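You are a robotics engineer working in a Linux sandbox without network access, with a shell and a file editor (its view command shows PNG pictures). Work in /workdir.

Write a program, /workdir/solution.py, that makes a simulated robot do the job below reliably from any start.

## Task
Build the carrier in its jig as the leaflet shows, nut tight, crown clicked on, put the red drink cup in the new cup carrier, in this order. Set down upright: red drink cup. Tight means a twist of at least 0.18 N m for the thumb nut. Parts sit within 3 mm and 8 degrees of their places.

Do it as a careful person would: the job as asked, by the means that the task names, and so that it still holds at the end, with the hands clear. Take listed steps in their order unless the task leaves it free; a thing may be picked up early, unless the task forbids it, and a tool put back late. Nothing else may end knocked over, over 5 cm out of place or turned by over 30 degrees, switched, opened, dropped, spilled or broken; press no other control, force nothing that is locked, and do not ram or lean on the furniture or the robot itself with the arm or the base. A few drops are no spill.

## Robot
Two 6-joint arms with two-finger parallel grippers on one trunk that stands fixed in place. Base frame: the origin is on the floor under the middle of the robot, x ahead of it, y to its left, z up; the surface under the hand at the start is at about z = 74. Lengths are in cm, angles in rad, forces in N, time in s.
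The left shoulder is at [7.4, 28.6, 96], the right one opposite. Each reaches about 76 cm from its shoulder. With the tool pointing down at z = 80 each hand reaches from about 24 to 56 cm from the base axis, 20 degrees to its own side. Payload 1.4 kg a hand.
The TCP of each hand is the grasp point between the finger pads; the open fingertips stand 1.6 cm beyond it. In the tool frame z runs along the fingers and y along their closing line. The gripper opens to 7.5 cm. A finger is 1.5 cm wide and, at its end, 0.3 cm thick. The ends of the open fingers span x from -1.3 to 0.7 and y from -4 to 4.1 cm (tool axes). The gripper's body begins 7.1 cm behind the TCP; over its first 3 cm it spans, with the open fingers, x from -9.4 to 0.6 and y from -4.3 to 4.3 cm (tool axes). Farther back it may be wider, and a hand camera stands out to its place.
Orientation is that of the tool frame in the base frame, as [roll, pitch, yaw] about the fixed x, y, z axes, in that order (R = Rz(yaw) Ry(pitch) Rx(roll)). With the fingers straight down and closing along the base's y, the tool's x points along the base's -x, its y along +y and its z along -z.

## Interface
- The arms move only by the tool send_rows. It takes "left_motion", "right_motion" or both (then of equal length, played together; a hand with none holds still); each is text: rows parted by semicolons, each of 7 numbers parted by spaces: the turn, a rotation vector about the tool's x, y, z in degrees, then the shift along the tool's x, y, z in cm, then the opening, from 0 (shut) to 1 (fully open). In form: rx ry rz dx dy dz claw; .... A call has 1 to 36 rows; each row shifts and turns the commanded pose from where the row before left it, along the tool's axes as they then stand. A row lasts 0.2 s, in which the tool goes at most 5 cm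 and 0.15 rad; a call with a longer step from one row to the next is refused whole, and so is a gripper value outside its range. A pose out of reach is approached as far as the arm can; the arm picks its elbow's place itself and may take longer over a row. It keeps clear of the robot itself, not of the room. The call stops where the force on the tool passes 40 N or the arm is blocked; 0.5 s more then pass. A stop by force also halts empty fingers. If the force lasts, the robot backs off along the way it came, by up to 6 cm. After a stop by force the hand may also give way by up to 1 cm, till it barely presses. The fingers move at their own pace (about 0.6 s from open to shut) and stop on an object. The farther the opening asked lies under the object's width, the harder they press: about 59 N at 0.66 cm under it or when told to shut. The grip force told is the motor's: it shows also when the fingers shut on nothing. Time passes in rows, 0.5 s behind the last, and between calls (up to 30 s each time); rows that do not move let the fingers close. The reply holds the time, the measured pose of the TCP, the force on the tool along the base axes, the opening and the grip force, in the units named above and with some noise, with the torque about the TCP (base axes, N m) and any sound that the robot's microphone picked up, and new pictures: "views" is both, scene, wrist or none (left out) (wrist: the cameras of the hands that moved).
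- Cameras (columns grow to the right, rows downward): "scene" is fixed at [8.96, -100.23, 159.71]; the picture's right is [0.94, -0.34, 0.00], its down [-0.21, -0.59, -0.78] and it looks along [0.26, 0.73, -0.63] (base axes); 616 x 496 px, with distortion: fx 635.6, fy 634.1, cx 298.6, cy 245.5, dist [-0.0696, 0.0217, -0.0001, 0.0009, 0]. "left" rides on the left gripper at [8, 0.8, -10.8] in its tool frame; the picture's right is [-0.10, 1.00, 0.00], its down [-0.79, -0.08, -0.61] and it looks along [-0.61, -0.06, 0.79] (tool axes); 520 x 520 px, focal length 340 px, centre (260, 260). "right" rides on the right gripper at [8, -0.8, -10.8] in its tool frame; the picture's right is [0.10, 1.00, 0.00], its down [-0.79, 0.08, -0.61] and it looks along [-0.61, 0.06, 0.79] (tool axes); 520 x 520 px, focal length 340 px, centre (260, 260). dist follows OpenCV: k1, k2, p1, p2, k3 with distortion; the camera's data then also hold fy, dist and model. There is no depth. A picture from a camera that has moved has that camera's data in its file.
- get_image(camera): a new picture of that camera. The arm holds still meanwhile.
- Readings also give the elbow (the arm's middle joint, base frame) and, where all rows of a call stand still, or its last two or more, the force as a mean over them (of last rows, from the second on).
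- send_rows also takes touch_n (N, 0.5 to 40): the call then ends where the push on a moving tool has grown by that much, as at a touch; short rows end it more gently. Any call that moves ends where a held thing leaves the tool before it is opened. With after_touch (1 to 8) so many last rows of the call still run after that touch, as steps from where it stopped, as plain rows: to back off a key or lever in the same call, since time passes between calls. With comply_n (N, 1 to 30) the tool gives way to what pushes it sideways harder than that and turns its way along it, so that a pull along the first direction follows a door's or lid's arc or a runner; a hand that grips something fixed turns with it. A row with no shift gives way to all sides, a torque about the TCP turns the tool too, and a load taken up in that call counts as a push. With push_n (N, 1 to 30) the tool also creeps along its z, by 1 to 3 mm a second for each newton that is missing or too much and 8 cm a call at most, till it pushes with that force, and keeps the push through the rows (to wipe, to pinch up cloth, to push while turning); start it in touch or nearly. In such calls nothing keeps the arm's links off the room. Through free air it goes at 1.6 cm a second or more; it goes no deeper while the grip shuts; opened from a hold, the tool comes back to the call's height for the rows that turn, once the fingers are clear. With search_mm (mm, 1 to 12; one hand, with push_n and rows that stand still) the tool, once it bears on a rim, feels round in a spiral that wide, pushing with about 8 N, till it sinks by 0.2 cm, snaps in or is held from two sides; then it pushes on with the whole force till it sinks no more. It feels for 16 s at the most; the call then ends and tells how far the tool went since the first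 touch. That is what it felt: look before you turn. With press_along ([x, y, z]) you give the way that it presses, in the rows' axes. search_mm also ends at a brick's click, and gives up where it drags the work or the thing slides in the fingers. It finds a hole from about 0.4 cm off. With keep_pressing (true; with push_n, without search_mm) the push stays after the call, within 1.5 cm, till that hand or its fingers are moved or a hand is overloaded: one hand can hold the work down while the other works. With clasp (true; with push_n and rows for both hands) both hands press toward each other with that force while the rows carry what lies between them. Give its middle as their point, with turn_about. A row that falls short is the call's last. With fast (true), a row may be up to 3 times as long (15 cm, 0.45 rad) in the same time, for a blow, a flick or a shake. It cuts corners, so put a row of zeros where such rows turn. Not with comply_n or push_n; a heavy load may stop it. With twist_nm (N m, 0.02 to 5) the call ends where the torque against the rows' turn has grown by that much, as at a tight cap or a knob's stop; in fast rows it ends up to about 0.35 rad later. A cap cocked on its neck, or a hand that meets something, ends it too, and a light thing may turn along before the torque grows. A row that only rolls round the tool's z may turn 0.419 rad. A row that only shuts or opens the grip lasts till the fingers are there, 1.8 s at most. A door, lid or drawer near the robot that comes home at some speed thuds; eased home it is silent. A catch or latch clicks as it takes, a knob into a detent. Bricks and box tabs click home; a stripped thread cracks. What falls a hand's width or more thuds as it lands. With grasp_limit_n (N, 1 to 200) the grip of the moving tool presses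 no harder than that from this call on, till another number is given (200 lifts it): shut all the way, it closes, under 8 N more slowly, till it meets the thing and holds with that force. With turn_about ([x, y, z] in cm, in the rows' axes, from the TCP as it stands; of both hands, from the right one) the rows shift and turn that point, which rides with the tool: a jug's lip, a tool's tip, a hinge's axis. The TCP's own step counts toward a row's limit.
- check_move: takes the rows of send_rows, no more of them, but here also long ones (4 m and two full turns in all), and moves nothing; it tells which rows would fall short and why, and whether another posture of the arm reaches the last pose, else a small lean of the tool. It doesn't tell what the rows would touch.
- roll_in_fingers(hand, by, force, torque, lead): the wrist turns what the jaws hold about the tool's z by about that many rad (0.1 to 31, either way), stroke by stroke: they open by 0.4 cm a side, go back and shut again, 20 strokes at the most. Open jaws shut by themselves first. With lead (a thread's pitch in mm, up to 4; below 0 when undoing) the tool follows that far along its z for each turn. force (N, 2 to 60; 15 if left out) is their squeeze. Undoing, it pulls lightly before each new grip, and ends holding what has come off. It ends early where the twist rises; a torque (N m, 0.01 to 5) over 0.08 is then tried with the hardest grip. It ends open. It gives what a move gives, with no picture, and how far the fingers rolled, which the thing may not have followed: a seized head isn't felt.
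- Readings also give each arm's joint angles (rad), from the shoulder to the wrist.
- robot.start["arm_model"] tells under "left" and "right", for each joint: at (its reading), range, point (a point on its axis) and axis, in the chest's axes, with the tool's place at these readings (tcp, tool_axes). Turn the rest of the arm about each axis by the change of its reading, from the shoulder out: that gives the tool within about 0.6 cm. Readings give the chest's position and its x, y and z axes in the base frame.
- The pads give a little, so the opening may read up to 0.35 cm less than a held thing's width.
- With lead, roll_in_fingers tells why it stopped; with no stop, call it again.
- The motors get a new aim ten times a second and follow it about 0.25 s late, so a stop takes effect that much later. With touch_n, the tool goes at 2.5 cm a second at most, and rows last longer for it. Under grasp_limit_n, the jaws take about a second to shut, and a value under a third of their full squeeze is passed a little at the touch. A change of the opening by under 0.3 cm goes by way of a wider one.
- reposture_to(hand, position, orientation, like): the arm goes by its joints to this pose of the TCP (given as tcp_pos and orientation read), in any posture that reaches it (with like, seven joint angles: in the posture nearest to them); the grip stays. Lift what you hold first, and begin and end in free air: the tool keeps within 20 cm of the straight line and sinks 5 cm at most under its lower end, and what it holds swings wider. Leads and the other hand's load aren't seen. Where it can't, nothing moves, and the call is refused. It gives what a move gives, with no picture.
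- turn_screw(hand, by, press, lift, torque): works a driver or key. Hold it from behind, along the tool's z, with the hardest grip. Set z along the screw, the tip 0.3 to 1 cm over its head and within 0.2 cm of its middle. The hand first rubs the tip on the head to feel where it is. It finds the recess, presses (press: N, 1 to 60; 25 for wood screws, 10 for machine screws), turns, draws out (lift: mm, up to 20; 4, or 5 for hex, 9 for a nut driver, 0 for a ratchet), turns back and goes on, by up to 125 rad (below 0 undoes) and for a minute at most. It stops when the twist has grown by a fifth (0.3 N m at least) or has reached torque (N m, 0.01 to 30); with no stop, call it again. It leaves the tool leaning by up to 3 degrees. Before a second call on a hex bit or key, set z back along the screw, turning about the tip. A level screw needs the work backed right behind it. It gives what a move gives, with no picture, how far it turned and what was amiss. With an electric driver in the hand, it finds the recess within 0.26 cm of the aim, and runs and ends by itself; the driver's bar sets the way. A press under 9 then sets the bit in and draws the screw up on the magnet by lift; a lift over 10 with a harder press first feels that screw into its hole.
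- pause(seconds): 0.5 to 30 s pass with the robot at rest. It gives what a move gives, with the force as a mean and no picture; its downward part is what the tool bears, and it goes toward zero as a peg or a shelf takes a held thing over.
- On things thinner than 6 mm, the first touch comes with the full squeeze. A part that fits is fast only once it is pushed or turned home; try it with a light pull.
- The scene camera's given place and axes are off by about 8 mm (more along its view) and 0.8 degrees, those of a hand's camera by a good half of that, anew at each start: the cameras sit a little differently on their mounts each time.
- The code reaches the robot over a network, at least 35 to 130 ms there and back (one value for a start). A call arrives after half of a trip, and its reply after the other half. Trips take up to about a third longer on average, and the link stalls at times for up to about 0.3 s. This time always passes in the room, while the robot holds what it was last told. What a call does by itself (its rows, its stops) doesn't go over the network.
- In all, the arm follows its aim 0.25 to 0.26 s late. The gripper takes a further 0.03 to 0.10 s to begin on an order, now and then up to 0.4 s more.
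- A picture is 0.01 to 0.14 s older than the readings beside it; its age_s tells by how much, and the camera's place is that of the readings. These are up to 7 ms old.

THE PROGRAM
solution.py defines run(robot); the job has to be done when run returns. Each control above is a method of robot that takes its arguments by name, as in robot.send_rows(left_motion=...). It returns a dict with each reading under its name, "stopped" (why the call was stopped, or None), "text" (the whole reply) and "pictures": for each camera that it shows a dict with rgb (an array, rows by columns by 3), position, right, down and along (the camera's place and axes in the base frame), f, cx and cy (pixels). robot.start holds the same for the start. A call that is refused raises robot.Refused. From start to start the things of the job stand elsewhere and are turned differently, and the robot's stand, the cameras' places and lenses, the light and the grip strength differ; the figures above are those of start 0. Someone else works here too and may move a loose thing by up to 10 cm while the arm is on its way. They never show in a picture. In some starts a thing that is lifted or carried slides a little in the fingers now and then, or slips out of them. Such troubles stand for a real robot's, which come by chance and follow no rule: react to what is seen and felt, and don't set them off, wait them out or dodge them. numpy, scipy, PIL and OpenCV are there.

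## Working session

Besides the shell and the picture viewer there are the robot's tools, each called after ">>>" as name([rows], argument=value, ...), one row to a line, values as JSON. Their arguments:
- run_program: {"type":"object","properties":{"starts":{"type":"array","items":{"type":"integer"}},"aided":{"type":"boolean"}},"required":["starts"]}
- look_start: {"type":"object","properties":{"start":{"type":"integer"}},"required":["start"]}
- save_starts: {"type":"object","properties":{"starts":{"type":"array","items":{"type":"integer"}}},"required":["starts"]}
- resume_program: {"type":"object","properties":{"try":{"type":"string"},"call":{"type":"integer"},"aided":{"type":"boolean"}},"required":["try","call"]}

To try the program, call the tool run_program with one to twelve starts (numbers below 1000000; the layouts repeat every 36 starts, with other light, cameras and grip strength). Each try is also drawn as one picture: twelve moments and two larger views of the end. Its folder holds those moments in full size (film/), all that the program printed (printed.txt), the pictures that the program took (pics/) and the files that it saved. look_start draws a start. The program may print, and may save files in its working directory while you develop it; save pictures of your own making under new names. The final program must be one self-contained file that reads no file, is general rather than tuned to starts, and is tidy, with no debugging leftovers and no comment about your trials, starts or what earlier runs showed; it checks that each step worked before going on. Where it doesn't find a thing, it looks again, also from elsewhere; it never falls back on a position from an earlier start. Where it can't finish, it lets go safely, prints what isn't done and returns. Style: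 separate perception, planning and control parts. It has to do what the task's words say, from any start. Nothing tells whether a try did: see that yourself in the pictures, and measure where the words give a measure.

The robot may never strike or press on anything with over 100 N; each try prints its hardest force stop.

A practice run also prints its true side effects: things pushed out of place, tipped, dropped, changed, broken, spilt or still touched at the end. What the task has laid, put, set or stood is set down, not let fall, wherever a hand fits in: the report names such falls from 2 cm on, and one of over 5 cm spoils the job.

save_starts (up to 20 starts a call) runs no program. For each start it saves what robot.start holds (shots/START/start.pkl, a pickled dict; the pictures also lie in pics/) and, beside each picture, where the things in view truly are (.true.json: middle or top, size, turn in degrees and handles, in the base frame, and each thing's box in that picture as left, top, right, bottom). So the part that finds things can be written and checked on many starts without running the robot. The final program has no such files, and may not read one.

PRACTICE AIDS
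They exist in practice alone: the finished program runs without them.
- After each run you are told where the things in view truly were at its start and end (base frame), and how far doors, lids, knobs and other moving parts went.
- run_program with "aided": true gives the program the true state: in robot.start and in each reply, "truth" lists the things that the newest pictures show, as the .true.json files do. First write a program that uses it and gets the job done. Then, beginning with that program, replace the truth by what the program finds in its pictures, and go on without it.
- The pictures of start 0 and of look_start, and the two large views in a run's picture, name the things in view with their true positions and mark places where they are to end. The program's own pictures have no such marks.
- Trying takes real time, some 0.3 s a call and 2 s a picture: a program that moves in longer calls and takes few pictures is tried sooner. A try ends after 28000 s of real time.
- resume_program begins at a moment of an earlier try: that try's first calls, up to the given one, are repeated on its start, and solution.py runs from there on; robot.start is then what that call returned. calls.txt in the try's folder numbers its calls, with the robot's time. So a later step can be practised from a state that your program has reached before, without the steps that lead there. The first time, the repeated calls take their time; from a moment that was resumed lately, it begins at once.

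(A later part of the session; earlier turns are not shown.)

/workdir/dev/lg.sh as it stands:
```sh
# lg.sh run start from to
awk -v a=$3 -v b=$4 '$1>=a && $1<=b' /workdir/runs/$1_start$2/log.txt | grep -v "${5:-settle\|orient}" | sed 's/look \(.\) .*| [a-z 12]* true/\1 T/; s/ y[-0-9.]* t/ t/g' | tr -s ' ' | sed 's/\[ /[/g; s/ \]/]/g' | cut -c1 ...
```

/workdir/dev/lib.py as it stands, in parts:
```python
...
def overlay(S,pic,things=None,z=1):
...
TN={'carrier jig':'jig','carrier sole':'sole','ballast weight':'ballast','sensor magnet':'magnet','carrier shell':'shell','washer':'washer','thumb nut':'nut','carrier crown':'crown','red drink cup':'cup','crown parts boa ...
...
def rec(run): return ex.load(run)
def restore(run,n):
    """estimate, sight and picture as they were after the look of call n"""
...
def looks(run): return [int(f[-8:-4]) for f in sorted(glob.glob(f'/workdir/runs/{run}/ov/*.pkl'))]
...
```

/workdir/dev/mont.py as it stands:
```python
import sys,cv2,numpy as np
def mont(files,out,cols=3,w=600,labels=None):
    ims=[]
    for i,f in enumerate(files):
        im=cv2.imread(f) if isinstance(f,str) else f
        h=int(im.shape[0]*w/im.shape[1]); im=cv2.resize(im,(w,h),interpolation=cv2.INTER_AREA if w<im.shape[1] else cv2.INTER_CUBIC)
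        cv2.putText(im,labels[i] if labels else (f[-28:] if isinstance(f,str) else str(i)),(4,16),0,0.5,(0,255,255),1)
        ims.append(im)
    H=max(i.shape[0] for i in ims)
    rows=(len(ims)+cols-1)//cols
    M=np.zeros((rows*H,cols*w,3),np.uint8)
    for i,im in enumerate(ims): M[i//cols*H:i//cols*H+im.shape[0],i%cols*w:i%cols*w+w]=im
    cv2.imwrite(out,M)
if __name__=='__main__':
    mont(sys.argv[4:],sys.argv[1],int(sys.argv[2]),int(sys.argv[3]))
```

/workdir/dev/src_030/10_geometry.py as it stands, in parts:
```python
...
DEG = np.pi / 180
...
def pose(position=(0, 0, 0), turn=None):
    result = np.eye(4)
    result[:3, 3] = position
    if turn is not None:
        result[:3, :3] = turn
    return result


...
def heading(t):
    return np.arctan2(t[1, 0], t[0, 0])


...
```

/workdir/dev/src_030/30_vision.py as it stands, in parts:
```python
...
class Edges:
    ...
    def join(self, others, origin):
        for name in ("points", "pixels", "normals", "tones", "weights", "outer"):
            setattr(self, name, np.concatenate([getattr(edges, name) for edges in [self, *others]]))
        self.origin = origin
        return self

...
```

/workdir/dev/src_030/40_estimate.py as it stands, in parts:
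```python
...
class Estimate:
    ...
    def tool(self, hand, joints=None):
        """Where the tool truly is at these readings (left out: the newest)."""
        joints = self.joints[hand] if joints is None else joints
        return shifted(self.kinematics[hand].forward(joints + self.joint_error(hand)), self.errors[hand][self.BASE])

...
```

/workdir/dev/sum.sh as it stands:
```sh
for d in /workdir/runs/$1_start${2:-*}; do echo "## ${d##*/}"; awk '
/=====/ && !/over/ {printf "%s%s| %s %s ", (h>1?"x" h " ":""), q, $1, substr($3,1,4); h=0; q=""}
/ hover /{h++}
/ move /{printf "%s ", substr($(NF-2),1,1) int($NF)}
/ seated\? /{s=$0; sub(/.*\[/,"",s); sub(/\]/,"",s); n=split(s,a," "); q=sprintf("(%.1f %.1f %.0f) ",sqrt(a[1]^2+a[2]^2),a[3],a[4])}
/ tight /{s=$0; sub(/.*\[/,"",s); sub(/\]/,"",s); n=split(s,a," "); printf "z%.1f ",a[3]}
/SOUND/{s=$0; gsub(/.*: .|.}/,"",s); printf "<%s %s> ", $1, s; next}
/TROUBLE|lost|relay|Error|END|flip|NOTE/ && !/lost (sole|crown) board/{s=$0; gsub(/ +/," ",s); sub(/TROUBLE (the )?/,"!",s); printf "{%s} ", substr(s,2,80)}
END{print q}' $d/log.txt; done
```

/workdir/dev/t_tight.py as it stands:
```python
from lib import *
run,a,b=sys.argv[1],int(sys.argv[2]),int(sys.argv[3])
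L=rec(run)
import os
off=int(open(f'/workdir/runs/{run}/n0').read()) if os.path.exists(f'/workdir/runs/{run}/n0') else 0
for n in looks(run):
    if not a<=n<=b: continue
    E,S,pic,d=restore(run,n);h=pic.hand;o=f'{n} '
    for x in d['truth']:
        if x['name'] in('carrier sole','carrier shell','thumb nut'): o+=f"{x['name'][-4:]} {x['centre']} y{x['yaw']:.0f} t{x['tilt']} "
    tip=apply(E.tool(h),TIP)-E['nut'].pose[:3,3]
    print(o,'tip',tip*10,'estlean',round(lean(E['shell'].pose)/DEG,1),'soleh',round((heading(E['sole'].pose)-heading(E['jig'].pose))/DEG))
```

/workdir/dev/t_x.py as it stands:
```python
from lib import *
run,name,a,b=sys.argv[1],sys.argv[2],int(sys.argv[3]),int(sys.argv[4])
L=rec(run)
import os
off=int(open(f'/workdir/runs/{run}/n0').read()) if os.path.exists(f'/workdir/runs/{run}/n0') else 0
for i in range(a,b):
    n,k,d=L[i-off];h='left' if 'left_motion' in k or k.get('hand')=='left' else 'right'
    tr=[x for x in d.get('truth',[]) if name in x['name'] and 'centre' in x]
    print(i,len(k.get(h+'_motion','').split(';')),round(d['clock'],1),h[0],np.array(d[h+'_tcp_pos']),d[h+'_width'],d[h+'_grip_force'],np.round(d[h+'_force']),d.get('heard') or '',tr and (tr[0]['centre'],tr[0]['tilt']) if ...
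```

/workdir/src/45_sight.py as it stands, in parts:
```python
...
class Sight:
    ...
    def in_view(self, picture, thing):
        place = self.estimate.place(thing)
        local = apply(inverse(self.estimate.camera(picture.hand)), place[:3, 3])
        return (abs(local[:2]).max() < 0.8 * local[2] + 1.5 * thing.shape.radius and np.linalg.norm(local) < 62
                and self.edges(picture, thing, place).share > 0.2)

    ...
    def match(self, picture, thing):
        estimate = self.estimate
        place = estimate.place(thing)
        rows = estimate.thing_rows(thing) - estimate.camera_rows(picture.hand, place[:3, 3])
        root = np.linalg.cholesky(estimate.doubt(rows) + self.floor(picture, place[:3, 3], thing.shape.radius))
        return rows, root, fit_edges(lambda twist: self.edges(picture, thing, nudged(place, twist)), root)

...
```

```bash
cd /workdir; python3 dev/t_tight.py 030_start14 780 1010 | cut -c1-170; bash dev/lg.sh 030 14 780 870 | tail -60
```

```text
797 sole [48.6, 4.9, 77.9] y95 t2 hell [49.4, 5.0, 77.8] y55 t2  nut [49.5, 5.0, 79.6] y-152 t2  tip [ 9.47  5.12 -1.41] estlean 1.6 soleh -2
816 sole [48.6, 5.2, 77.9] y77 t2 hell [49.4, 5.0, 77.8] y36 t2  nut [49.5, 5.0, 79.6] y-170 t2  tip [ 0.49 -1.5  -0.61] estlean 1.5 soleh -2
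838 sole [48.7, 5.5, 78.0] y30 t3 hell [49.1, 4.9, 77.9] y-13 t3  nut [49.2, 4.9, 79.6] y134 t3  tip [3.64 1.99 0.52] estlean 1.6 soleh -2
859 sole [47.1, 5.5, 78.1] y1 t0 hell [47.1, 4.7, 78.0] y-44 t0  nut [47.1, 4.7, 79.7] y103 t0  tip [-5.86  1.95  0.67] estlean 1.6 soleh -2
867 sole [45.6, 5.2, 78.1] y4 t0 hell [45.7, 4.4, 78.0] y-42 t0  nut [45.7, 4.4, 79.7] y105 t0  tip [-7.51  2.47 19.11] estlean 1.6 soleh -2
869 sole [45.6, 5.2, 78.1] y4 t0 hell [45.7, 4.4, 78.0] y-42 t0  nut [45.7, 4.4, 79.7] y105 t0  tip [-9.    3.4   0.84] estlean 1.6 soleh -2
876 sole [45.8, 5.2, 78.1] y2 t0 hell [45.9, 4.4, 78.0] y-43 t0  nut [45.8, 4.4, 79.7] y104 t0  tip [ 0.62 -3.35 19.61] estlean 1.7 soleh -2
878 sole [46.1, 5.2, 78.2] y2 t6 hell [46.1, 4.4, 78.1] y-43 t6  nut [46.3, 4.5, 79.9] y104 t6  tip [ 4.99 -2.94  8.21] estlean 1.7 soleh -2
882 sole [46.3, 5.3, 78.1] y-3 t0 hell [46.3, 4.5, 78.0] y-48 t0  nut [46.3, 4.5, 79.7] y99 t0  tip [ -4.09  11.9  128.07] estlean 1.7 soleh -2
884 sole [46.3, 5.3, 78.1] y-3 t0 hell [46.3, 4.5, 78.0] y-48 t0  nut [46.3, 4.5, 79.7] y99 t0  tip [-3.7  -1.66 69.17] estlean 1.7 soleh -2
886 sole [46.3, 5.3, 78.1] y-3 t0 hell [46.3, 4.5, 78.0] y-48 t0  nut [46.3, 4.5, 79.7] y99 t0  tip [-2.5  -3.97 45.4 ] estlean 1.7 soleh -2
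888 sole [46.3, 5.3, 78.1] y-3 t0 hell [46.3, 4.5, 78.0] y-48 t0  nut [46.3, 4.5, 79.7] y99 t0  tip [-2.78 -2.11 28.54] estlean 1.7 soleh -2
894 sole [46.3, 5.3, 78.1] y-3 t0 hell [46.3, 4.5, 78.0] y-48 t0  nut [46.3, 4.5, 79.7] y99 t0  tip [ 0.42 -0.42  1.29] estlean 1.7 soleh -2
896 sole [46.4, 5.2, 78.1] y-5 t0 hell [46.4, 4.4, 78.0] y-50 t0  nut [46.3, 4.5, 79.7] y97 t0  tip [464.37  43.77 770.92] estlean 1.7 soleh -2
898 sole [45.7, 5.7, 79.0] y-5 t2 hell [45.7, 4.9, 78.8] y-50 t2  nut [45.7, 4.9, 80.6] y97 t2  tip [457.74  48.46 780.12] estlean 1.7 soleh -2
900 sole [49.4, 5.8, 81.8] y-48 t1 hell [48.9, 5.3, 81.7] y-93 t1  nut [48.9, 5.3, 83.5] y54 t1  tip [490.59  51.34 808.78] estlean 1.7 soleh -2
902 sole [49.3, 5.9, 79.0] y-48 t2 hell [48.8, 5.3, 78.9] y-93 t2  nut [48.8, 5.4, 80.6] y54 t2  tip [490.29  50.18 784.84] estlean 1.7 soleh -2
918 sole [49.7, 5.3, 78.1] y-48 t1 hell [49.1, 4.8, 78.0] y-93 t1  nut [49.1, 4.8, 79.8] y54 t1  tip [494.17  44.31 776.64] estlean 0.3 soleh -2
920 sole [50.0, 5.3, 78.1] y-48 t0 hell [49.5, 4.7, 78.0] y-94 t0  nut [49.5, 4.8, 79.8] y54 t0  tip [497.03  44.14 776.31] estlean 0.6 soleh -2
924 sole [50.0, 5.5, 77.9] y-48 t2 hell [49.5, 4.9, 77.8] y-93 t2  nut [49.4, 4.9, 79.6] y54 t2  tip [ 9.99 -7.69 75.29] estlean 2.2 soleh -2
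926 sole [50.0, 5.5, 77.9] y-48 t2 hell [49.5, 4.9, 77.8] y-93 t2  nut [49.4, 4.9, 79.6] y54 t2  tip [ 2.33 -1.63 82.22] estlean 2.4 soleh -2
928 sole [50.0, 5.5, 77.9] y-48 t2 hell [49.5, 4.9, 77.8] y-93 t2  nut [49.4, 4.9, 79.6] y54 t2  tip [ 3.99 -0.42 52.54] estlean 2.4 soleh -2
930 sole [50.0, 5.5, 77.9] y-48 t2 hell [49.5, 4.9, 77.8] y-93 t2  nut [49.4, 4.9, 79.6] y54 t2  tip [ 1.7   1.12 26.11] estlean 2.5 soleh -2
936 sole [50.0, 5.5, 77.9] y-48 t2 hell [49.5, 4.9, 77.8] y-93 t2  nut [49.4, 4.9, 79.6] y54 t2  tip [ 0.42 -0.27  1.78] estlean 2.5 soleh -2
938 sole [50.0, 5.5, 77.9] y-48 t2 hell [49.5, 4.9, 77.8] y-93 t2  nut [49.4, 4.9, 79.5] y54 t2  tip [497.82  46.49 770.61] estlean 2.6 soleh -2
940 sole [48.8, 6.1, 78.2] y-49 t3 hell [48.2, 5.5, 78.1] y-94 t3  nut [48.3, 5.5, 79.8] y53 t3  tip [485.51  54.85 776.01] estlean 2.6 soleh -2
942 sole [49.5, 5.4, 81.5] y-49 t2 hell [48.9, 4.8, 81.4] y-95 t2  nut [48.9, 4.9, 83.1] y53 t2  tip [490.41  46.33 807.39] estlean 2.6 soleh -2
944 sole [49.7, 5.6, 80.4] y-49 t1 hell [49.1, 5.0, 80.3] y-95 t1  nut [49.2, 5.1, 82.0] y53 t1  tip [492.46  48.46 796.94] estlean 2.5 soleh -2
960 sole [50.5, 5.3, 78.3] y-49 t0 hell [49.9, 4.7, 78.2] y-95 t1  nut [49.9, 4.8, 80.0] y53 t0  tip [500.34  45.37 776.21] estlean 0.9 soleh -2
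962 sole [50.4, 5.3, 78.3] y-49 t0 hell [49.9, 4.7, 78.2] y-95 t0  nut [49.9, 4.8, 79.9] y53 t0  tip [499.64  45.54 775.93] estlean 0.9 soleh -2
966 sole [50.3, 5.4, 78.0] y-49 t3 hell [49.8, 4.8, 77.9] y-95 t3  nut [49.7, 4.9, 79.6] y53 t3  tip [13.18 -7.17 70.14] estlean 2.6 soleh -2
968 sole [50.3, 5.4, 78.0] y-49 t3 hell [49.8, 4.8, 77.9] y-95 t3  nut [49.7, 4.9, 79.6] y53 t3  tip [ 3.59 -5.1  42.29] estlean 2.7 soleh -2
970 sole [50.3, 5.4, 78.0] y-49 t3 hell [49.8, 4.8, 77.9] y-95 t3  nut [49.7, 4.9, 79.6] y53 t3  tip [ 6.86 -5.93 18.  ] estlean 2.8 soleh -2
977 sole [50.4, 5.4, 78.0] y-50 t3 hell [49.8, 4.8, 77.9] y-95 t3  nut [49.7, 4.9, 79.6] y52 t3  tip [ 0.77  6.38 22.22] estlean 2.8 soleh -2
979 sole [50.4, 5.4, 78.0] y-50 t3 hell [49.8, 4.8, 77.9] y-95 t3  nut [49.7, 4.9, 79.6] y52 t3  tip [ 1.43 -0.86  2.42] estlean 2.8 soleh -2
1000 sole [50.1, 5.1, 77.9] y-85 t2 hell [49.3, 5.0, 77.8] y-130 t2  nut [49.3, 5.0, 79.6] y16 t2  tip [ 2.31 -3.82  0.79] estlean 2.3 soleh -2
1009 sole [50.2, 5.0, 77.7] y-92 t0 hell [49.4, 5.0, 77.6] y-137 t0  nut [49.5, 5.1, 79.4] y9 t0  tip [-0.75  2.49 34.24] estlean 1.4 soleh -2
 794 twist -9.24 0.06 -4.21 3.04
 797 l T [0. 0. 5.6] t2 est [-0.16 0.07 5.46] t1.7
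 800 stroke [-1.34 -0.7 -0.04] 2.85 [0.9 2.4 3.3]
 801 twist 12.53 0.19 -6.51 2.76
 802 twist 11.03 0.12 -6.42 2.76
 803 twist 9.38 0.11 -6.51 2.76
 804 twist 7.66 0.1 -6.16 2.76
 805 twist 5.87 0.12 -6.39 2.76
 806 twist 4.22 0.08 -6.77 2.73
 807 twist 2.29 0.1 -6.61 2.73
 808 twist 0.5 0.1 -6.43 2.73
 809 twist -1.29 0.09 -5.91 2.73
 810 twist -3.15 0.13 -6.2 2.73
 811 twist -4.73 0.14 -6.21 2.73
 812 twist -6.23 0.14 -6.27 2.73
 813 twist -7.74 0.06 -5.98 2.73
 816 l T [0. 0. 5.6] t2 est [-0.24 0.13 5.47] t1.4
 819 stroke [-1.39 -0.82 0.07] 2.76 [-2.7 2.2 3.1]
 820 twist 12.53 0.11 -6.31 2.73
 821 twist 10.81 0.11 -6.34 2.7
 822 twist 9.09 0.04 -5.87 2.45
 823 twist 1.09 0.05 -6.25 2.45
 824 twist -6.91 0.11 -6.25 2.45
 825 twist -8.63 0.09 -6.57 2.45
 826 twist -10.49 0.07 -6.33 2.45
 827 twist -12.5 0.09 -6.58 2.45
 828 twist -14.36 0.02 -5.82 2.45
 829 twist -22.36 0.11 -6.59 2.45
 830 twist -24.08 0.09 -6.04 2.45
 831 twist -25.94 0.17 -6.6 2.45
 832 twist -27.44 0.1 -6.64 2.45
 833 twist -29.23 0.1 -6.22 2.45
 834 twist -31.02 0.17 -6.42 2.45
 835 twist -32.52 0.15 -6.41 2.45
 838 l T [-0.3 -0.1 5.6] t3 est [-0.53 -0. 5.52] t1.5
 841 stroke [-1.44 -0.37 0.52] 2.67 [-3.6 4.2 3.]
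 842 twist 12.53 0.02 -8.32 2.67
 843 twist 4.53 0.13 -8.71 2.64
 844 twist 2.95 0.08 -8.5 2.64
 845 twist 1.02 0.13 -8.63 2.64
 846 twist -0.56 0.12 -8.93 2.64
 847 twist -2.2 0.11 -9.13 2.64
 848 twist -3.92 0.16 -8.76 2.64
 849 twist -5.42 0.19 -8.87 2.64
 850 twist -6.92 0.1 -8.81 2.64
 851 twist -8.71 0.11 -8.85 2.64
 852 twist -10.43 0.12 -9.05 2.64
 853 twist -12.08 0.1 -9.24 2.64
 854 twist -13.87 0.16 -9.22 2.6
 855 twist -15.37 0.08 -8.93 2.6
 856 twist -17.3 0.1 -8.87 2.6
 859 l T [-2.4 -0.3 5.7] t0 est [-0.53 -0. 5.52] t1.5
 862 stroke [-1.46 -0.37 0.55] 0.0 [-2. 2.2 0.6]
 862 TROUBLE the fingers missed the nut
 864 seated? nut [-1.46 -0.42 0.54] 1.28 0.0
 864 seated? nut [-1.46 -0.42 0.54] 1.28 0.0
 864 ===== tighten clock 1381 real 2025
 864 stroke left 0.09 6.0 100.0
 867 l T [-3.8 -0.6 5.7] t0 est [-0.53 0. 5.52] t1.5
 869 l T [-3.8 -0.6 5.7] t0 est [-0.53 0. 5.52] t1.5
```

```bash
cd /workdir; cat dev/sub.py; bash dev/sum.sh 030 | cut -c1-900; bash dev/lg.sh 030 17 535 552
```

```text
def sub(p,*pairs):
    p='/workdir/'+p;s=open(p).read()
    for a,b in zip(pairs[::2],pairs[1::2]):
        assert s.count(a)==1,(s.count(a),a[:80])
        s=s.replace(a,b)
    open(p,'w').write(s)
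def cut(p,a,b,new):
    p='/workdir/'+p;s=open(p).read()
    assert s.count(a)==1,(s.count(a),a)
    i=s.index(a);j=s.index(b,i+1) if b else len(s)
    open(p,'w').write(s[:i]+new+s[j:])
## 030_start12
| 20 sole l3 x2 (1.0 0.5 0) | 71 ball l3 (0.8 0.4 0) | 121 magn l3 (1.1 0.7 1) | 153 magn l3 (1.5 2.0 0) | 185 shel l3 (0.3 -0.4 0) | 229 wash l18 (0.9 2.1 0) | 267 nut l3 (0.5 6.7 1) | 305 tigh z-0.1 | 546 crow r19 (0.7 0.9 0) | 582 clic <586 snap> (0.2 0.2 0) | 591 cup r45 {632 END clock 1118 real 1567} (1.7 0.0 0) 
## 030_start13
| 20 sole l8 (0.9 0.6 0) | 58 ball l8 (0.5 0.6 0) | 103 magn l13 (0.7 -1.1 0) | 145 magn l3 x2 (0.6 -0.1 0) | 205 shel l8 (0.1 0.9 0) | 249 wash l18 (0.6 1.8 0) | 301 nut l13 (0.9 7.2 1) | 333 tigh {398 !fingers missed the nut} (0.3 4.2 1) | 400 tigh z-0.3 | 576 crow r19 (0.8 1.1 0) | 611 clic <615 snap> (0.3 -0.4 0) | 620 cup r45 {667 END clock 1160 real 1614} (1.7 0.1 0) 
## 030_start14
| 20 sole l8 {174 !sole does not go in} l8 x15 (1.0 0.1 0) | 224 ball {224 !no grip brings the ballast to its place} {228 !no grip brings the ballast to its place} l3 {236 lost magnet 2} (0.5 0.4 1) | 267 magn l8 {280 !magnet 1 is not as it was} l8 (1.7 1.5 0) | 320 magn l3 (0.5 1.1 1) | 364 shel l8 (1.5 0.4 0) | 409 wash r23 (1.5 1.4 0) | 462 nut l13 (0.7 7.3 1) | 505 tigh {862 !fingers missed the nut} (1.5 0.5 1) | 864 tigh {872 !fingers missed the nut} (1.5 0.5 1) | 874 tigh {878 !nut is not on the stud} l8 l18 x2 (0.9 1.4 2) | 966 tigh {973 !fingers missed the nut} (0.5 1.0 3) | 975 tigh z0.4 | 1009 crow r20 (0.9 0.3 0) | 1049 clic <1053 snap> (0.6 -0.8 1) | 1058 cup r45 {109 END clock 1782 real 2617} (0.3 0.0 0) 
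## 030_start15
| 20 sole l23 (0.1 0.6 0) | 63 ball l23 (0.5 0.5 1) | 99 magn r3 (1.2 1.4 1) | 142 magn r8 x3 (0.5 0.3 0) | 220 shel l18 x2 (0.3 0.3 0) | 274 wash r8 (0.7 0.8 0) | 307 nut r13 (0.8 7.6 1) | 349 tigh z-0.3 | 590 crow r19 (0.5 1.7 0) | 629 clic <633 snap> (0.3 -0.2 0) | 637 cup r45 {677 END clock 1165 real 1650} (3.5 0.2 0) 
## 030_start16
| 20 sole l23 (0.3 0.4 0) | 54 ball l23 (0.9 0.5 0) | 100 magn r2 {134 !magnet 1 sits badly in the fingers} r3 (2.0 2.3 2) | 192 magn l2 x2 (0.2 0.7 0) | 253 shel l18 (0.4 0.5 0) | 298 wash r13 x4 (0.4 1.0 0) | 395 nut r18 (0.8 7.1 0) | 427 tigh z0.2 | 658 crow r19 (0.7 0.9 0) | 708 clic <712 snap> (0.4 -0.1 0) | 716 cup r45 {753 !row 2 (row 2: joint 4 at its end (1 is at the shoulder); short by 0.6 cm an} {758 END clock 1274 real 1726} (3.7 1.9 2) 
## 030_start17
| 20 sole l3 (1.0 0.5 0) | 53 ball l3 (0.8 0.3 0) | 88 magn l3 {121 lost magnet 2} x2 (0.3 -0.4 0) | 143 magn l3 {150 lost magnet 2} {150 !magnet 2 is not as it was} l3 x2 (2.0 2.4 0) | 207 shel l3 (0.6 0.3 0) | 251 wash l13 (1.0 1.4 0) | 293 nut l8 x2 (0.5 6.7 0) | 348 tigh {544 !row 8 (row 8: joint 4 at its end (1 is at the shoulder); short by 0.3 cm an} (0.8 0.7 1) | 546 tigh z-0.5 | 603 crow r19 (0.5 1.4 0) | 639 clic <644 snap> (0.0 0.5 0) | 648 cup r45 {690 END clock 1156 real 1599} (1.3 0.2 0) 
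## 030_start19
| 20 sole l8 (0.7 0.5 0) | 59 ball l3 (0.7 0.3 0) | 104 magn l3 (0.7 0.8 2) | 146 magn l3 x2 (0.6 0.6 1) | 186 shel l3 (0.2 -0.4 0) | 221 wash l3 (0.7 0.8 0) | 253 nut l23 (0.8 6.9 1) | 286 tigh z-0.6 | 531 crow r20 {550 !stopped in row 15 (right hand): the held thing left the tool; the commanded} l19 {584 !stopped in row 11 (left hand): the held thing left the tool; the commanded } l20 {592 lost crown} {592 !crown is not as it was} l20 {598 lost crown} {598 !crown is not as it was} l19 {604 lost crown} {604 !crown is not as it was} l19 {612 lost crown} {612 !crown is not as it was} l20 {618 lost crown} {618 !crown is not as it was} l20 {624 lost crown} {624 !crown is not as it was} l22 {630 lost crown} {630 !crown is not as it was} l22 {636 lost crown} {636 !crown is not as it was} l19 {642 lost crown} {642 !crown is not as it was} r20 {647 lost crown} {647 !crown is not as it was} r19 
## 030_start2
| 20 sole l13 (0.6 0.4 0) | 54 ball l3 (0.8 0.6 0) | 94 magn l3 x3 (1.8 0.4 3) | 162 magn l3 (0.9 0.9 0) | 199 shel l3 (0.9 0.1 0) | 239 wash l3 {252 !fingers missed the washer} l3 {270 !fingers missed the washer} l8 {292 !fingers missed the washer} l8 {315 !fingers missed the washer} l2 (0.7 0.9 0) | 363 nut l3 (0.9 5.6 0) | 405 tigh z-0.4 | 667 crow l19 (0.5 1.0 0) | 707 clic <711 snap> (0.2 0.4 0) | 715 cup r45 {750 END clock 1280 real 1933} (2.6 0.1 0) 
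## 030_start20
| 20 sole l3 (0.8 0.4 0) | 68 ball l3 (0.4 0.1 0) | 107 magn r3 (0.7 0.7 1) | 145 magn l3 (0.9 0.5 1) | 183 shel l3 (0.1 -0.1 0) | 227 wash r3 (0.8 1.1 0) | 270 nut r3 (0.5 6.5 1) | 302 tigh z-0.4 | 552 crow r19 (0.7 1.1 0) | 586 clic <590 snap> (0.2 0.2 0) | 594 cup r45 {635 END clock 1061 real 1474} (1.2 0.1 0) 
## 030_start21
| 20 sole l18 x2 (0.5 0.1 0) | 61 ball l13 {78 !stopped in row 8 (left hand): the held thing left the tool; the commanded po} l13 x2 (0.8 0.1 0) | 127 magn l3 (1.4 1.8 0) | 169 magn r3 (0.9 0.2 1) | 223 shel l8 (1.9 0.0 0) | 264 wash r3 (1.5 0.5 0) | 302 nut r3 (1.2 6.0 0) | 334 tigh z-0.6 | 587 crow r19 (0.7 0.8 0) | 626 clic <630 snap> (0.2 -0.1 0) | 634 cup r45 {679 END clock 1150 real 1600} (2.1 0.1 0) 
## 030_start7
| 20 sole l23 x2 (0.5 0.5 0) | 61 ball l8 (0.5 0.1 0) | 106 magn l13 (1.6 0.5 2) | 148 magn l3 x2 (0.5 -0.7 1) | 203 shel l13 {221 !stopped in row 6 (left hand): the held thing left the tool; the commanded p} l13 (0.6 0.1 0) | 262 wash l23 (0.2 0.4 0) | 305 nut l13 x2 (1.0 7.3 1) | 355 tigh z0.2 | 577 crow r25 (0.6 1.1 0) | 623 clic <628 snap> (0.2 -0.1 0) | 632 cup r45 {673 END clock 1206 real 1647} (3.3 0.1 0) 
## 030_start8
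| 20 sole l18 x3 (0.2 0.6 0) | 70 ball l2 (0.7 -0.3 0) | 109 magn l3 x2 (0.6 0.5 1) | 164 magn l18 x2 (1.1 -0.9 1) | 219 shel l13 (0.2 0.1 0) | 254 wash l18 (2.4 1.6 0) | 296 nut l18 (1.9 7.8 1) | 338 tigh z0.2 | 615 crow l19 (0.4 1.4 0) | 655 clic <658 snap> (0.2 0.1 0) | 663 cup {663 relay right [40.08 6. 74. ] 16.79 None} l45 {732 END clock 1294 real 1818} (0.8 0.1 0) 
 535 twist -29.98 0.02 -2.45 2.42
 536 twist -37.98 0.0 -2.73 2.42
 537 twist -45.98 0.03 -2.74 2.42
 538 twist -53.98 0.0 -3.06 2.42
 539 twist -61.98 -0.01 -2.88 2.42
 540 twist -69.98 0.02 -3.08 2.42
 541 twist -77.98 0.0 -2.86 2.42
 542 twist -85.98 0.04 -3.28 2.42
 544 TROUBLE row 8 (row 8: joint 4 at its end (1 is at the shoulder); short by 0.3 cm and 0.105 rad)
 546 seated? nut [-0.7 0.37 0.65] 0.71 0.0
 546 seated? nut [-0.7 0.37 0.65] 0.71 0.0
 546 ===== tighten clock 912 real 1288
 546 stroke left -0.52 2.0 100.0
 549 l T [0.1 0. 5.4] t0 est [0.11 0.02 5.44] t0.9
 551 l T [0.1 0. 5.4] t0 est [0.06 0.02 5.47] t0.9
```

```bash
cd /workdir; bash dev/lg.sh 030 13 380 410; python3 dev/t_tight.py 030_start13 380 410 | cut -c1-170; python3 dev/t_x.py 030_start13 nut 388 399
```

```text
 382 l T [0. 0.1 5.9] t0 est [-0.16 0.09 5.9] t1.3
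 385 stroke [-0.34 0.28 4.9] 2.57 [6.8 -4.1 -0.6]
 386 twist 0.04
 389 l T [0. 0.1 5.9] t0 est [-0.14 0.08 5.87] t1.2
 391 stroke [-0.27 0.14 4.54] 2.6 [3.4 -3. -0.3]
 392 twist -0.02
 395 l T [0. 0.1 5.8] t0 est [-0.15 0.09 5.83] t1.1
 398 stroke [-0.24 0.18 4.17] 1.8 [5.6 0.3 0.1]
 398 TROUBLE the fingers missed the nut
 400 seated? nut [-0.25 0.17 4.16] 0.92 0.0
 400 seated? nut [-0.25 0.17 4.16] 0.92 0.0
 400 ===== tighten clock 698 real 924
 400 stroke left 0.21 6.0 100.0
 402 l T [-0.1 -0.1 5.8] t0 est [-0.12 0.03 5.81] t1.1
 404 l T [-0.1 -0.1 5.8] t0 est [-0.08 -0.05 5.79] t1.1
 406 stroke [0.03 -0.19 3.82] 2.57 [-5. 2.8 0.3]
 407 twist 0.0
 410 l T [0. 0. 5.8] t0 est [-0.07 -0.01 5.77] t1.1
382 sole [50.3, 5.1, 77.7] y-92 t0 hell [49.5, 5.0, 77.6] y-101 t0  nut [49.5, 5.1, 79.9] y-13 t0  tip [-3.41 -5.21  5.59] estlean 0.1 soleh -1
389 sole [50.3, 5.1, 77.7] y-92 t0 hell [49.5, 5.0, 77.6] y-102 t0  nut [49.5, 5.1, 79.9] y-109 t0  tip [-1.61 -2.02  4.3 ] estlean 0.1 soleh -1
395 sole [50.3, 5.1, 77.7] y-92 t0 hell [49.5, 5.0, 77.6] y-102 t0  nut [49.5, 5.1, 79.8] y152 t0  tip [-2.4  -2.95  3.99] estlean 0.1 soleh -1
402 sole [50.2, 4.9, 77.7] y-89 t0 hell [49.4, 4.9, 77.6] y-100 t0  nut [49.4, 4.9, 79.8] y144 t0  tip [-1.58  0.83 25.43] estlean 0.3 soleh -1
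404 sole [50.2, 4.9, 77.7] y-89 t0 hell [49.4, 4.9, 77.6] y-100 t0  nut [49.4, 4.9, 79.8] y144 t0  tip [ 1.19 -0.74  7.71] estlean 0.2 soleh -1
410 sole [50.2, 5.0, 77.7] y-91 t0 hell [49.4, 5.0, 77.6] y-101 t0  nut [49.5, 5.0, 79.8] y44 t0  tip [-0.5  -4.26  4.76] estlean 0.2 soleh -1
388 21 674.1 l [49.33  4.57 81.38] 4.25 0.1 [ 5. -4.  0.]  
389 1 675.0 l [49.34  4.58 81.39] 4.25 0.2 [ 6. -4. -0.]  ([49.5, 5.1, 79.9], 0)
390 3 676.6 l [49.53  4.85 81.38] 4.25 0.1 [ 2. -2. -1.]  
391 1 678.3 l [49.58  4.84 81.41] 2.6 16.9 [ 3. -3. -0.]  
392 17 682.3 l [49.38  4.64 81.35] 2.6 16.0 [ 4. -3. -1.]  
393 1 683.8 l [49.42  4.69 81.27] 4.22 0.1 [0. 0. 0.]  
394 21 688.6 l [49.23  4.5  81.31] 4.22 0.1 [ 5. -3. -1.]  
395 1 689.5 l [49.23  4.51 81.31] 4.22 0.1 [ 5. -4. -0.]  ([49.5, 5.1, 79.8], 0)
396 3 691.1 l [49.42  4.93 81.29] 4.22 0.1 [ 4. -4.  0.]  
397 3 692.3 l [50.21  4.24 82.25] 4.22 0.1 [-0.  0. -1.]  
398 1 694.3 l [50.7   4.84 82.23] 1.8 1.4 [6. 0. 0.]  
```

```bash
cd /workdir; bash dev/lg.sh 030 2 239 335 | cut -c1-150
```

```text
 239 l T [0. 0.1 3.6] t0 est [-0. 0.15 3.61] t0.2
 239 seated? shell [0.33 0.89 0.05] 0.06 0.0
 239 ===== washer clock 431 real 670
 239 seated? washer [-52.25 -153.98 -21.26] 0.2 0.0
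 239 seated? washer [-52.25 -153.98 -21.26] 0.2 0.0
 239 move washer left 0.27 3.0
 241 l T [-5.3 -15.2 2.2] t0 est [-5.25 -15.26 2.18] t0.1
 243 l T [-5.3 -15.2 2.2] t0 est [-5.25 -15.25 2.18] t0.1
 245 l T [-5.3 -15.2 2.2] t0 est [-5.25 -15.25 2.18] t0.1
 249 creep [-0.37 0.73 -2.67]
 251 l T [-5.3 -15.2 2.2] t0 est [-5.26 -15.25 2.18] t0.1
 251 before grip [0.24 -0.94 -0.11] [0.5 -0.1 1.]
 252 gripped 4.22 [-1.9 3.8 5.2]
 252 TROUBLE the fingers missed the washer
 256 l T [-5.3 -15.2 2.2] t0 est [-5.11 -15.41 1.76] t0.9
 256 seated? washer [-50.89 -155.49 -25.44] 0.7 0.0
 256 seated? washer [-50.89 -155.49 -25.44] 0.7 0.0
 256 move washer left 0.32 3.0
 258 l T [-5.3 -15.2 2.2] t0 est [-5.27 -15.26 2.19] t0.1
 260 l T [-5.3 -15.2 2.2] t0 est [-5.28 -15.26 2.19] t0.0
 262 l T [-5.3 -15.2 2.2] t0 est [-5.27 -15.25 2.18] t0.0
 266 creep [0.95 -1.53 1.08]
 269 l T [-5.3 -15.2 2.2] t0 est [-5.27 -15.25 2.18] t0.0
 269 before grip [0.06 2.11 -3.81] [-1. -0.2 4.5]
 270 gripped 3.98 [0.9 -2.2 6.6]
 270 TROUBLE the fingers missed the washer
 274 l T [-5.3 -15.2 2.2] t0 est [-5.08 -15.45 1.66] t1.1
 274 seated? washer [-50.66 -155.86 -26.41] 0.91 0.0
 274 seated? washer [-50.66 -155.86 -26.41] 0.91 0.0
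 274 move washer left 0.54 8.0
 276 l T [-5.3 -15.2 2.2] t0 est [-5.24 -15.27 2.17] t0.1
 278 l T [-5.3 -15.2 2.2] t0 est [-5.25 -15.26 2.18] t0.0
 280 l T [-5.3 -15.2 2.2] t0 est [-5.25 -15.26 2.18] t0.0
 284 creep [-1.57 2.96 -2.07]
 289 creep [-1.13 0.64 -0.51]
 291 l T [-5.3 -15.2 2.2] t0 est [-5.26 -15.26 2.18] t0.0
 291 before grip [0.38 0.26 -0.13] [-1.4 1.1 1.1]
 292 gripped 4.2 [-0.8 2.1 4.6]
 292 TROUBLE the fingers missed the washer
 296 l T [-5.3 -15.2 2.2] t0 est [-5.07 -15.47 1.61] t0.6
 296 seated? washer [-50.47 -156.13 -26.94] 0.45 0.0
 296 seated? washer [-50.47 -156.13 -26.94] 0.45 0.0
 296 move washer left 0.71 8.0
 298 l T [-5.3 -15.2 2.2] t0 est [-5.26 -15.25 2.17] t0.0
 300 l T [-5.3 -15.2 2.2] t0 est [-5.28 -15.25 2.18] t0.0
 302 l T [-5.3 -15.2 2.2] t0 est [-5.28 -15.25 2.18] t0.0
 306 creep [-1.03 2.71 -4.36]
 311 creep [-0.8 0.16 -1.36]
 314 l T [-5.3 -15.2 2.2] t0 est [-5.29 -15.25 2.18] t0.0
 314 before grip [-0.58 0.34 -3.33] [0. 0.1 7.6]
 315 gripped 4.2 [2. -0.6 7.4]
 315 TROUBLE the fingers missed the washer
 319 l T [-5.3 -15.2 2.2] t0 est [-5.12 -15.45 1.67] t0.9
 319 seated? washer [-50.74 -155.98 -26.34] 0.74 0.0
 319 seated? washer [-50.74 -155.98 -26.34] 0.74 0.0
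 319 move washer left 0.99 2.0
 321 l T [-5.3 -15.2 2.2] t0 est [-5.29 -15.26 2.19] t0.1
 323 l T [-5.3 -15.2 2.2] t0 est [-5.31 -15.26 2.19] t0.0
 325 l T [-5.3 -15.2 2.2] t0 est [-5.3 -15.25 2.19] t0.0
 329 creep [1.55 -1.43 0.19]
 334 creep [1.9 -2.1 1.89]
```

```bash
cd /workdir/dev; python3 - <<'EOF'
from lib import *
L=rec('030_start13')
for i in (396,397):
    n,k,d=L[i];print(k);print(d['text'][:900]);print(d['left_joint angles'])
print(L[395][2]['left_joint angles'])
E,S,pic,d=restore('030_start13',395);print(E.kinematics['left'].low,E.kinematics['left'].high)
ims=[]
for n in (241,251,269,291,337):
    try: E,S,pic,d=restore('030_start2',n)
    except Exception as e: print(n,e);continue
    b=E['crown board'];print(n,b.pose is not None and (b.pose[:3,3],heading(b.pose)/DEG),heading(E.tool('left'))/DEG,[ (x['name'],x['centre'],x['yaw']) for x in d['truth'] if 'board' in x['name']])
    ims.append(overlay(S,pic))
cv2.imwrite('m1.png',np.hstack(ims[:3]))
EOF
```

```text
{'left_motion': '1.48054 -1.82346 -0.50884 -0.91462 -0.52526 0.10201 0.56000;0.00000 0.00000 0.00000 0.00000 0.00000 0.00000 0.56000;0.00000 0.00000 0.00000 0.00000 0.00000 0.00000 0.56000'}
clock: 691.1
left_tcp_pos: [49.42, 4.93, 81.29]
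left_orientation: [-3.114, 0.145, -2.782]
left_force: [4.5, -3.6, 0.0]
left_mean force: [5.34, -3.21, -0.47]
left_torque: [0.03, 0.06, -0.02]
left_width: 4.22
left_grip_force: 0.1
left_joint angles: [0.489, 1.068, 0.0, 0.862, 1.094, 1.66, 0.84]
left_elbow: [28.18, 18.21, 108.7]
right_tcp_pos: [23.0, -43.03, 99.88]
right_orientation: [3.121, 0.044, 2.555]
right_force: [0.3, 0.0, -0.1]
right_mean force: [0.14, 0.26, -0.02]
right_torque: [-0.05, -0.01, 0.0]
right_width: 6.01
right_grip_force: 0.0
right_joint angles: [-0.658, -0.091, 0.0, 1.831, 1.358, 1.546, -0.072]
right_elbow: [5.71, -29.79, 122.31]
left joints allow a turn about the tool's z of: [2.967, -1.222]
chest position: [0.0, 0.0, 95.99]
chest axes: [[1.0, 0.0, 0.0], [0.0, 1.0, 0.0], [0.0, 0.0, 1.0]]
[0.489, 1.068, 0.0, 0.862, 1.094, 1.66, 0.84]
{'left_motion': '1.73691 -1.33127 0.55747 -0.23373 -1.22697 -0.81946 0.56000;0.00000 0.00000 0.00000 0.00000 0.00000 0.00000 0.56000;0.00000 0.00000 0.00000 0.00000 0.00000 0.00000 0.56000'}
clock: 692.3
left_tcp_pos: [50.21, 4.24, 82.25]
left_orientation: [-3.082, 0.171, -2.782]
left_force: [-0.1, 0.2, -0.6]
left_mean force: [-0.14, 0.64, -1.26]
left_torque: [-0.03, 0.02, -0.04]
left_width: 4.22
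left_grip_force: 0.1
left_joint angles: [0.492, 1.066, 0.0, 0.829, 1.089, 1.66, 0.84]
left_elbow: [28.12, 18.09, 108.81]
right_tcp_pos: [23.0, -43.03, 99.88]
right_orientation: [3.121, 0.044, 2.555]
right_force: [-0.3, 0.0, -0.9]
right_mean force: [-0.03, -0.31, -0.09]
right_torque: [-0.02, 0.02, -0.02]
right_width: 6.01
right_grip_force: 0.0
right_joint angles: [-0.658, -0.091, 0.0, 1.831, 1.358, 1.546, -0.072]
right_elbow: [5.71, -29.79, 122.31]
left joints allow a turn about the tool's z of: [2.967, -1.222]
chest position: [0.0, 0.0, 95.99]
chest axes: [[1.0, 0.0, 0.0], [0.0, 1.0, 0.0], [0.0, 0.0, 1.0]]
[0.492, 1.066, 0.0, 0.829, 1.089, 1.66, 0.84]
[0.496, 1.072, 0.0, 0.853, 1.098, 1.653, 0.838]
[-2.58 -1.54  0.03 -1.54  0.03 -2.06] [3.02 2.06 3.05 1.54 3.11 2.06]
241 (array([49.85, 31.6 , 74.03]), np.float64(-5.02050101580398)) 108.20364410644382 [('crown parts board', [46.3, -8.5, 75.0], -89.0), ('sole parts board', [51.1, 36.6, 74.6], -95.0)]
251 (array([49.85, 31.6 , 74.03]), np.float64(-5.022841555458938)) 107.98094193795129 [('crown parts board', [46.3, -8.5, 75.0], -89.0), ('sole parts board', [51.1, 36.6, 74.6], -95.0)]
269 (array([49.83, 31.61, 74.03]), np.float64(-5.016048731579311)) 90.32364145518486 [('crown parts board', [46.3, -8.5, 75.0], -89.0), ('sole parts board', [51.1, 36.6, 74.6], -95.0)]
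291 (array([49.84, 31.6 , 74.03]), np.float64(-5.037985305771308)) 120.01254117631618 [('crown parts board', [46.3, -8.5, 75.0], -89.0), ('sole parts board', [51.1, 36.6, 74.6], -95.0)]
337 [Errno 2] No such file or directory: '/workdir/runs/030_start2/ov/0337.pkl'
```

View /workdir/dev/m1.png

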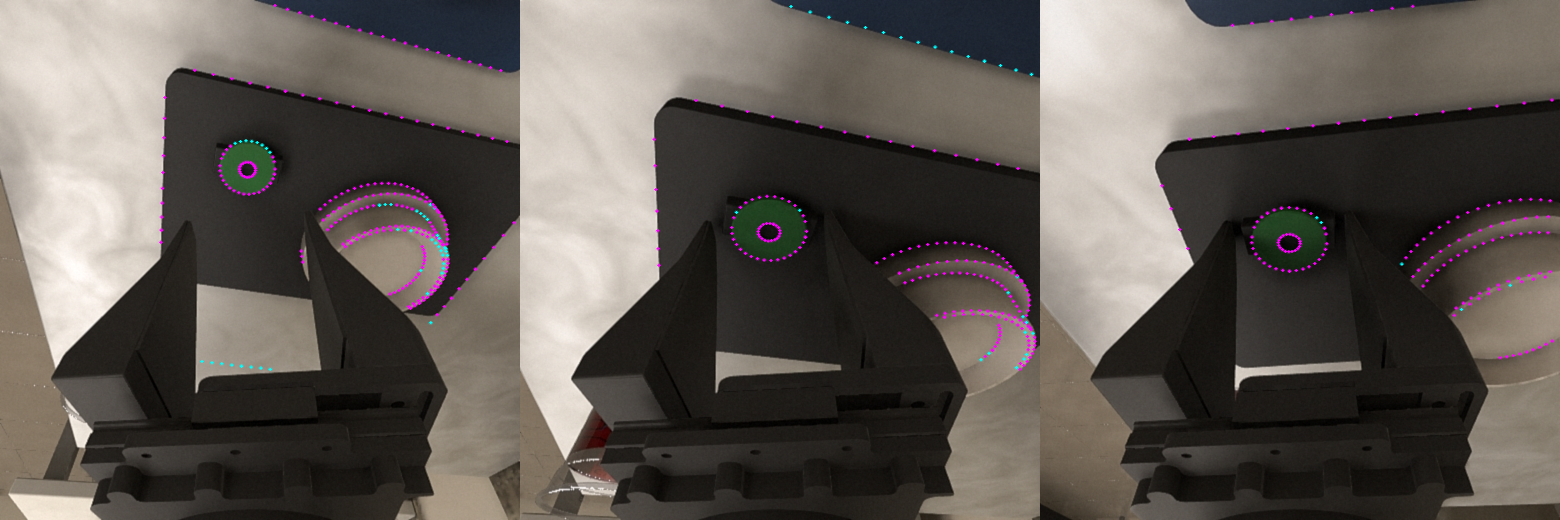

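```bash
cd /workdir/dev; cat > t_board.py <<'EOF'
from lib import *
from multiprocessing import Pool
def one(run):
    L=rec(run);tr={}
    for n,k,d in L[:40]:
        for x in d.get('truth') or []:
            if 'board' in x['name'] or x['name']=='washer': tr.setdefault(TN[x['name']],x)
    out=[run+' '+' '.join(f"{k}:{x['centre'][:2]}y{x['yaw']+90:.0f}" for k,x in tr.items())]
    ls=looks(run)
    for b in ('sole board','crown board'):
        o=[]
        for n in ls[:9]+ls[9:110:10]:
            E,S,pic,d=restore(run,n);t=E[b]
            if t.pose is None: o.append('-');continue
            if not S.in_view(pic,t): continue
            f=S.match(pic,t)[2]
            if f is None: continue
            ok=b in tr and np.linalg.norm(t.pose[:2,3]-tr[b]['centre'][:2])<2.5
            o.append(f"{'' if ok else 'X'}{f.support*100:.0f}/{f.share*100:.0f}")
        out.append('   '+b[0]+' '+' '.join(o))
    return '\n'.join(out)
runs=[d.split('/')[-1] for p in sys.argv[1:] for d in sorted(glob.glob('/workdir/runs/'+p+'_start*'))]
with Pool(4) as p: print('\n'.join(p.map(one,runs)))
EOF
nproc; timeout 550 python3 t_board.py 030 022
```

```text
2
030_start12 washer:[42.8, -9.6]y-3 crown board:[49.6, -13.4]y-3 sole board:[41.9, 33.7]y-17
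   s - - 99/78 98/56 93/49 100/30 100/27 100/20
   c 92/86 77/76 96/60 100/69 100/65 100/66 100/19 100/23 100/57 100/60 100/27 100/35 100/34 100/34
030_start13 washer:[43.3, -9.6]y-3 crown board:[50.1, -13.5]y-3 sole board:[48.4, 32.1]y5
   s X72/65 X75/66 X81/55 X70/42 X53/67 X63/70 X96/30 X70/65 X100/22 X100/20
   c X71/35 X100/48 X71/75 X74/74 X82/43 X79/44 X61/20 X11/20 X100/41 X100/28 X100/24
030_start14 washer:[46.1, -13.7]y-10 sole board:[47.8, 28.2]y-6 crown board:[52.4, -18.3]y-10
   s - 85/45 78/57 70/53 79/45 71/24 46/20 53/20 50/20 100/73 100/36 100/57
   c 100/70 74/53 97/72 99/85 98/68 99/86 100/34 100/41
030_start15 washer:[42.0, -19.7]y0 crown board:[49.0, -23.2]y0 sole board:[47.4, 21.9]y-7
   s 97/40 98/55 99/78 100/53 100/49 100/59 96/27 100/28 100/35 100/23 100/43
   c - - - - 96/61 98/58 97/74 97/90 94/26
030_start16 washer:[43.9, -21.0]y-13 crown board:[49.9, -26.0]y-13 sole board:[55.1, 22.3]y-4
   s 100/64 98/49 100/69 100/80 97/77 100/27 100/28 100/36 100/25 100/20
   c - - - - - 100/57 93/100 100/83 100/25 100/44 100/43 100/68 100/34
030_start17 washer:[34.8, -12.7]y-5 crown board:[41.5, -16.8]y-5 sole board:[46.0, 33.6]y11
   s - - 80/85 98/69 100/27 100/26 100/33 100/27 100/24
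   c 100/73 97/72 100/55 100/100 100/85 100/66 100/43
030_start19 washer:[33.4, -1.4]y-2 crown board:[40.2, -5.2]y-2 sole board:[48.2, 41.2]y15
   s - - 87/86 97/72 100/31 100/26 100/34 100/26
   c 100/65 100/76 95/35 100/52 100/85 98/56 100/24 100/48
030_start2 washer:[39.2, -5.2]y1 crown board:[46.3, -8.5]y1 sole board:[51.1, 36.6]y-5
   s X72/75 X73/58 X64/78 - - - - - - - - - - X82/56 X73/70 X72/40 X100/25
   c - - X81/67 X69/81 X56/20 X15/23
030_start20 washer:[37.5, -13.9]y-1 crown board:[44.5, -17.5]y-1 sole board:[43.2, 28.7]y11
   s - X90/48 98/62 98/58 96/44 100/60 100/27 100/26 100/45 100/24
   c 100/72 100/72 100/65 100/100 100/84 100/74 100/49 92/27 100/42
030_start21 washer:[35.0, -23.3]y2 crown board:[42.1, -26.6]y2 sole board:[45.4, 23.7]y5
   s 100/34 95/50 100/78 98/66 98/59 98/68 100/28 100/28 100/42
   c - - - - - 87/52 87/100 100/55 100/30 100/57 100/45
030_start7 washer:[40.5, -12.2]y8 crown board:[47.9, -14.8]y8 sole board:[55.8, 32.1]y-2
   s X70/50 X65/42 - 98/74 100/27 100/30 100/24
   c 96/91 90/84 100/53 100/80 100/67 100/86 100/25 100/60 100/23 98/68 97/41 100/39
030_start8 washer:[46.1, -4.9]y-8 crown board:[52.6, -9.3]y-8 sole board:[54.5, 36.2]y9
   s - - - 99/80 93/31 100/27 100/30 100/28
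   c 100/90 100/75 100/93 100/73 100/66 97/82 100/23 96/25 100/33 100/50 98/47 100/48 100/23 83/22
022_start10 washer:[32.6, -21.2]y-8 crown board:[39.0, -25.7]y-8 sole board:[37.8, 22.0]y-1
   s - - 99/83 100/35 95/50 98/73 100/32 100/20
   c X97/42 100/67 100/38 100/82 100/44
022_start18 washer:[39.9, -18.4]y-4 crown board:[46.7, -22.4]y-4 sole board:[50.8, 17.9]y4
   s 98/50 100/34 97/78 99/69 98/69 96/52 100/27 100/27 100/20 95/23 79/38 100/48 100/32 100/38
   c - X73/49 90/90 100/73 100/26 100/26 100/59 90/44 100/28
022_start25 washer:[35.5, -15.2]y5 crown board:[42.8, -18.1]y5 sole board:[48.5, 25.7]y-4
   s - 79/53 100/70 100/83 100/59 100/55 100/31 100/25 100/23
   c 86/60 95/69 100/44 100/88 100/70 100/57 100/36 100/57 100/25
022_start26 washer:[46.5, -20.7]y-24 crown board:[51.5, -26.7]y-24 sole board:[54.6, 23.4]y-10
   s 98/52 98/45 100/67 99/81 98/68 100/36 100/52 100/33 98/62
   c - - X72/50
022_start3 washer:[30.6, -9.3]y-4 crown board:[37.4, -13.3]y-4 sole board:[38.3, 32.7]y8
   s X74/53 - 99/80 95/43 96/31 100/30 100/27 100/36
   c - 100/83 100/48 100/81 98/75 100/35 100/23 100/53 100/59
022_start31 washer:[46.0, -10.5]y2 crown board:[53.1, -13.7]y2 sole board:[57.8, 30.3]y10
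   s - - X67/48 - - - - - - - 80/45 98/48 84/64
   c 76/93 75/72 99/82 100/65 100/59 100/74 100/50 100/66 98/45 89/31
022_start33 washer:[44.1, 1.1]y0 crown board:[51.0, -2.5]y0 sole board:[58.3, 42.6]y0
   s - X71/49 X62/36 X70/52
   c 100/81 100/43 100/35 97/80 99/69 100/56 93/31 100/26 100/25 100/31 96/27 79/22 100/56
022_start4 washer:[46.4, -12.8]y14 sole board:[50.0, 30.3]y-17 crown board:[54.0, -14.5]y14
   s X66/83 X62/81 X78/52 X42/77 X54/94 X37/31 X75/30 X100/33 X96/28 X73/28
   c - X76/48 X56/44
```

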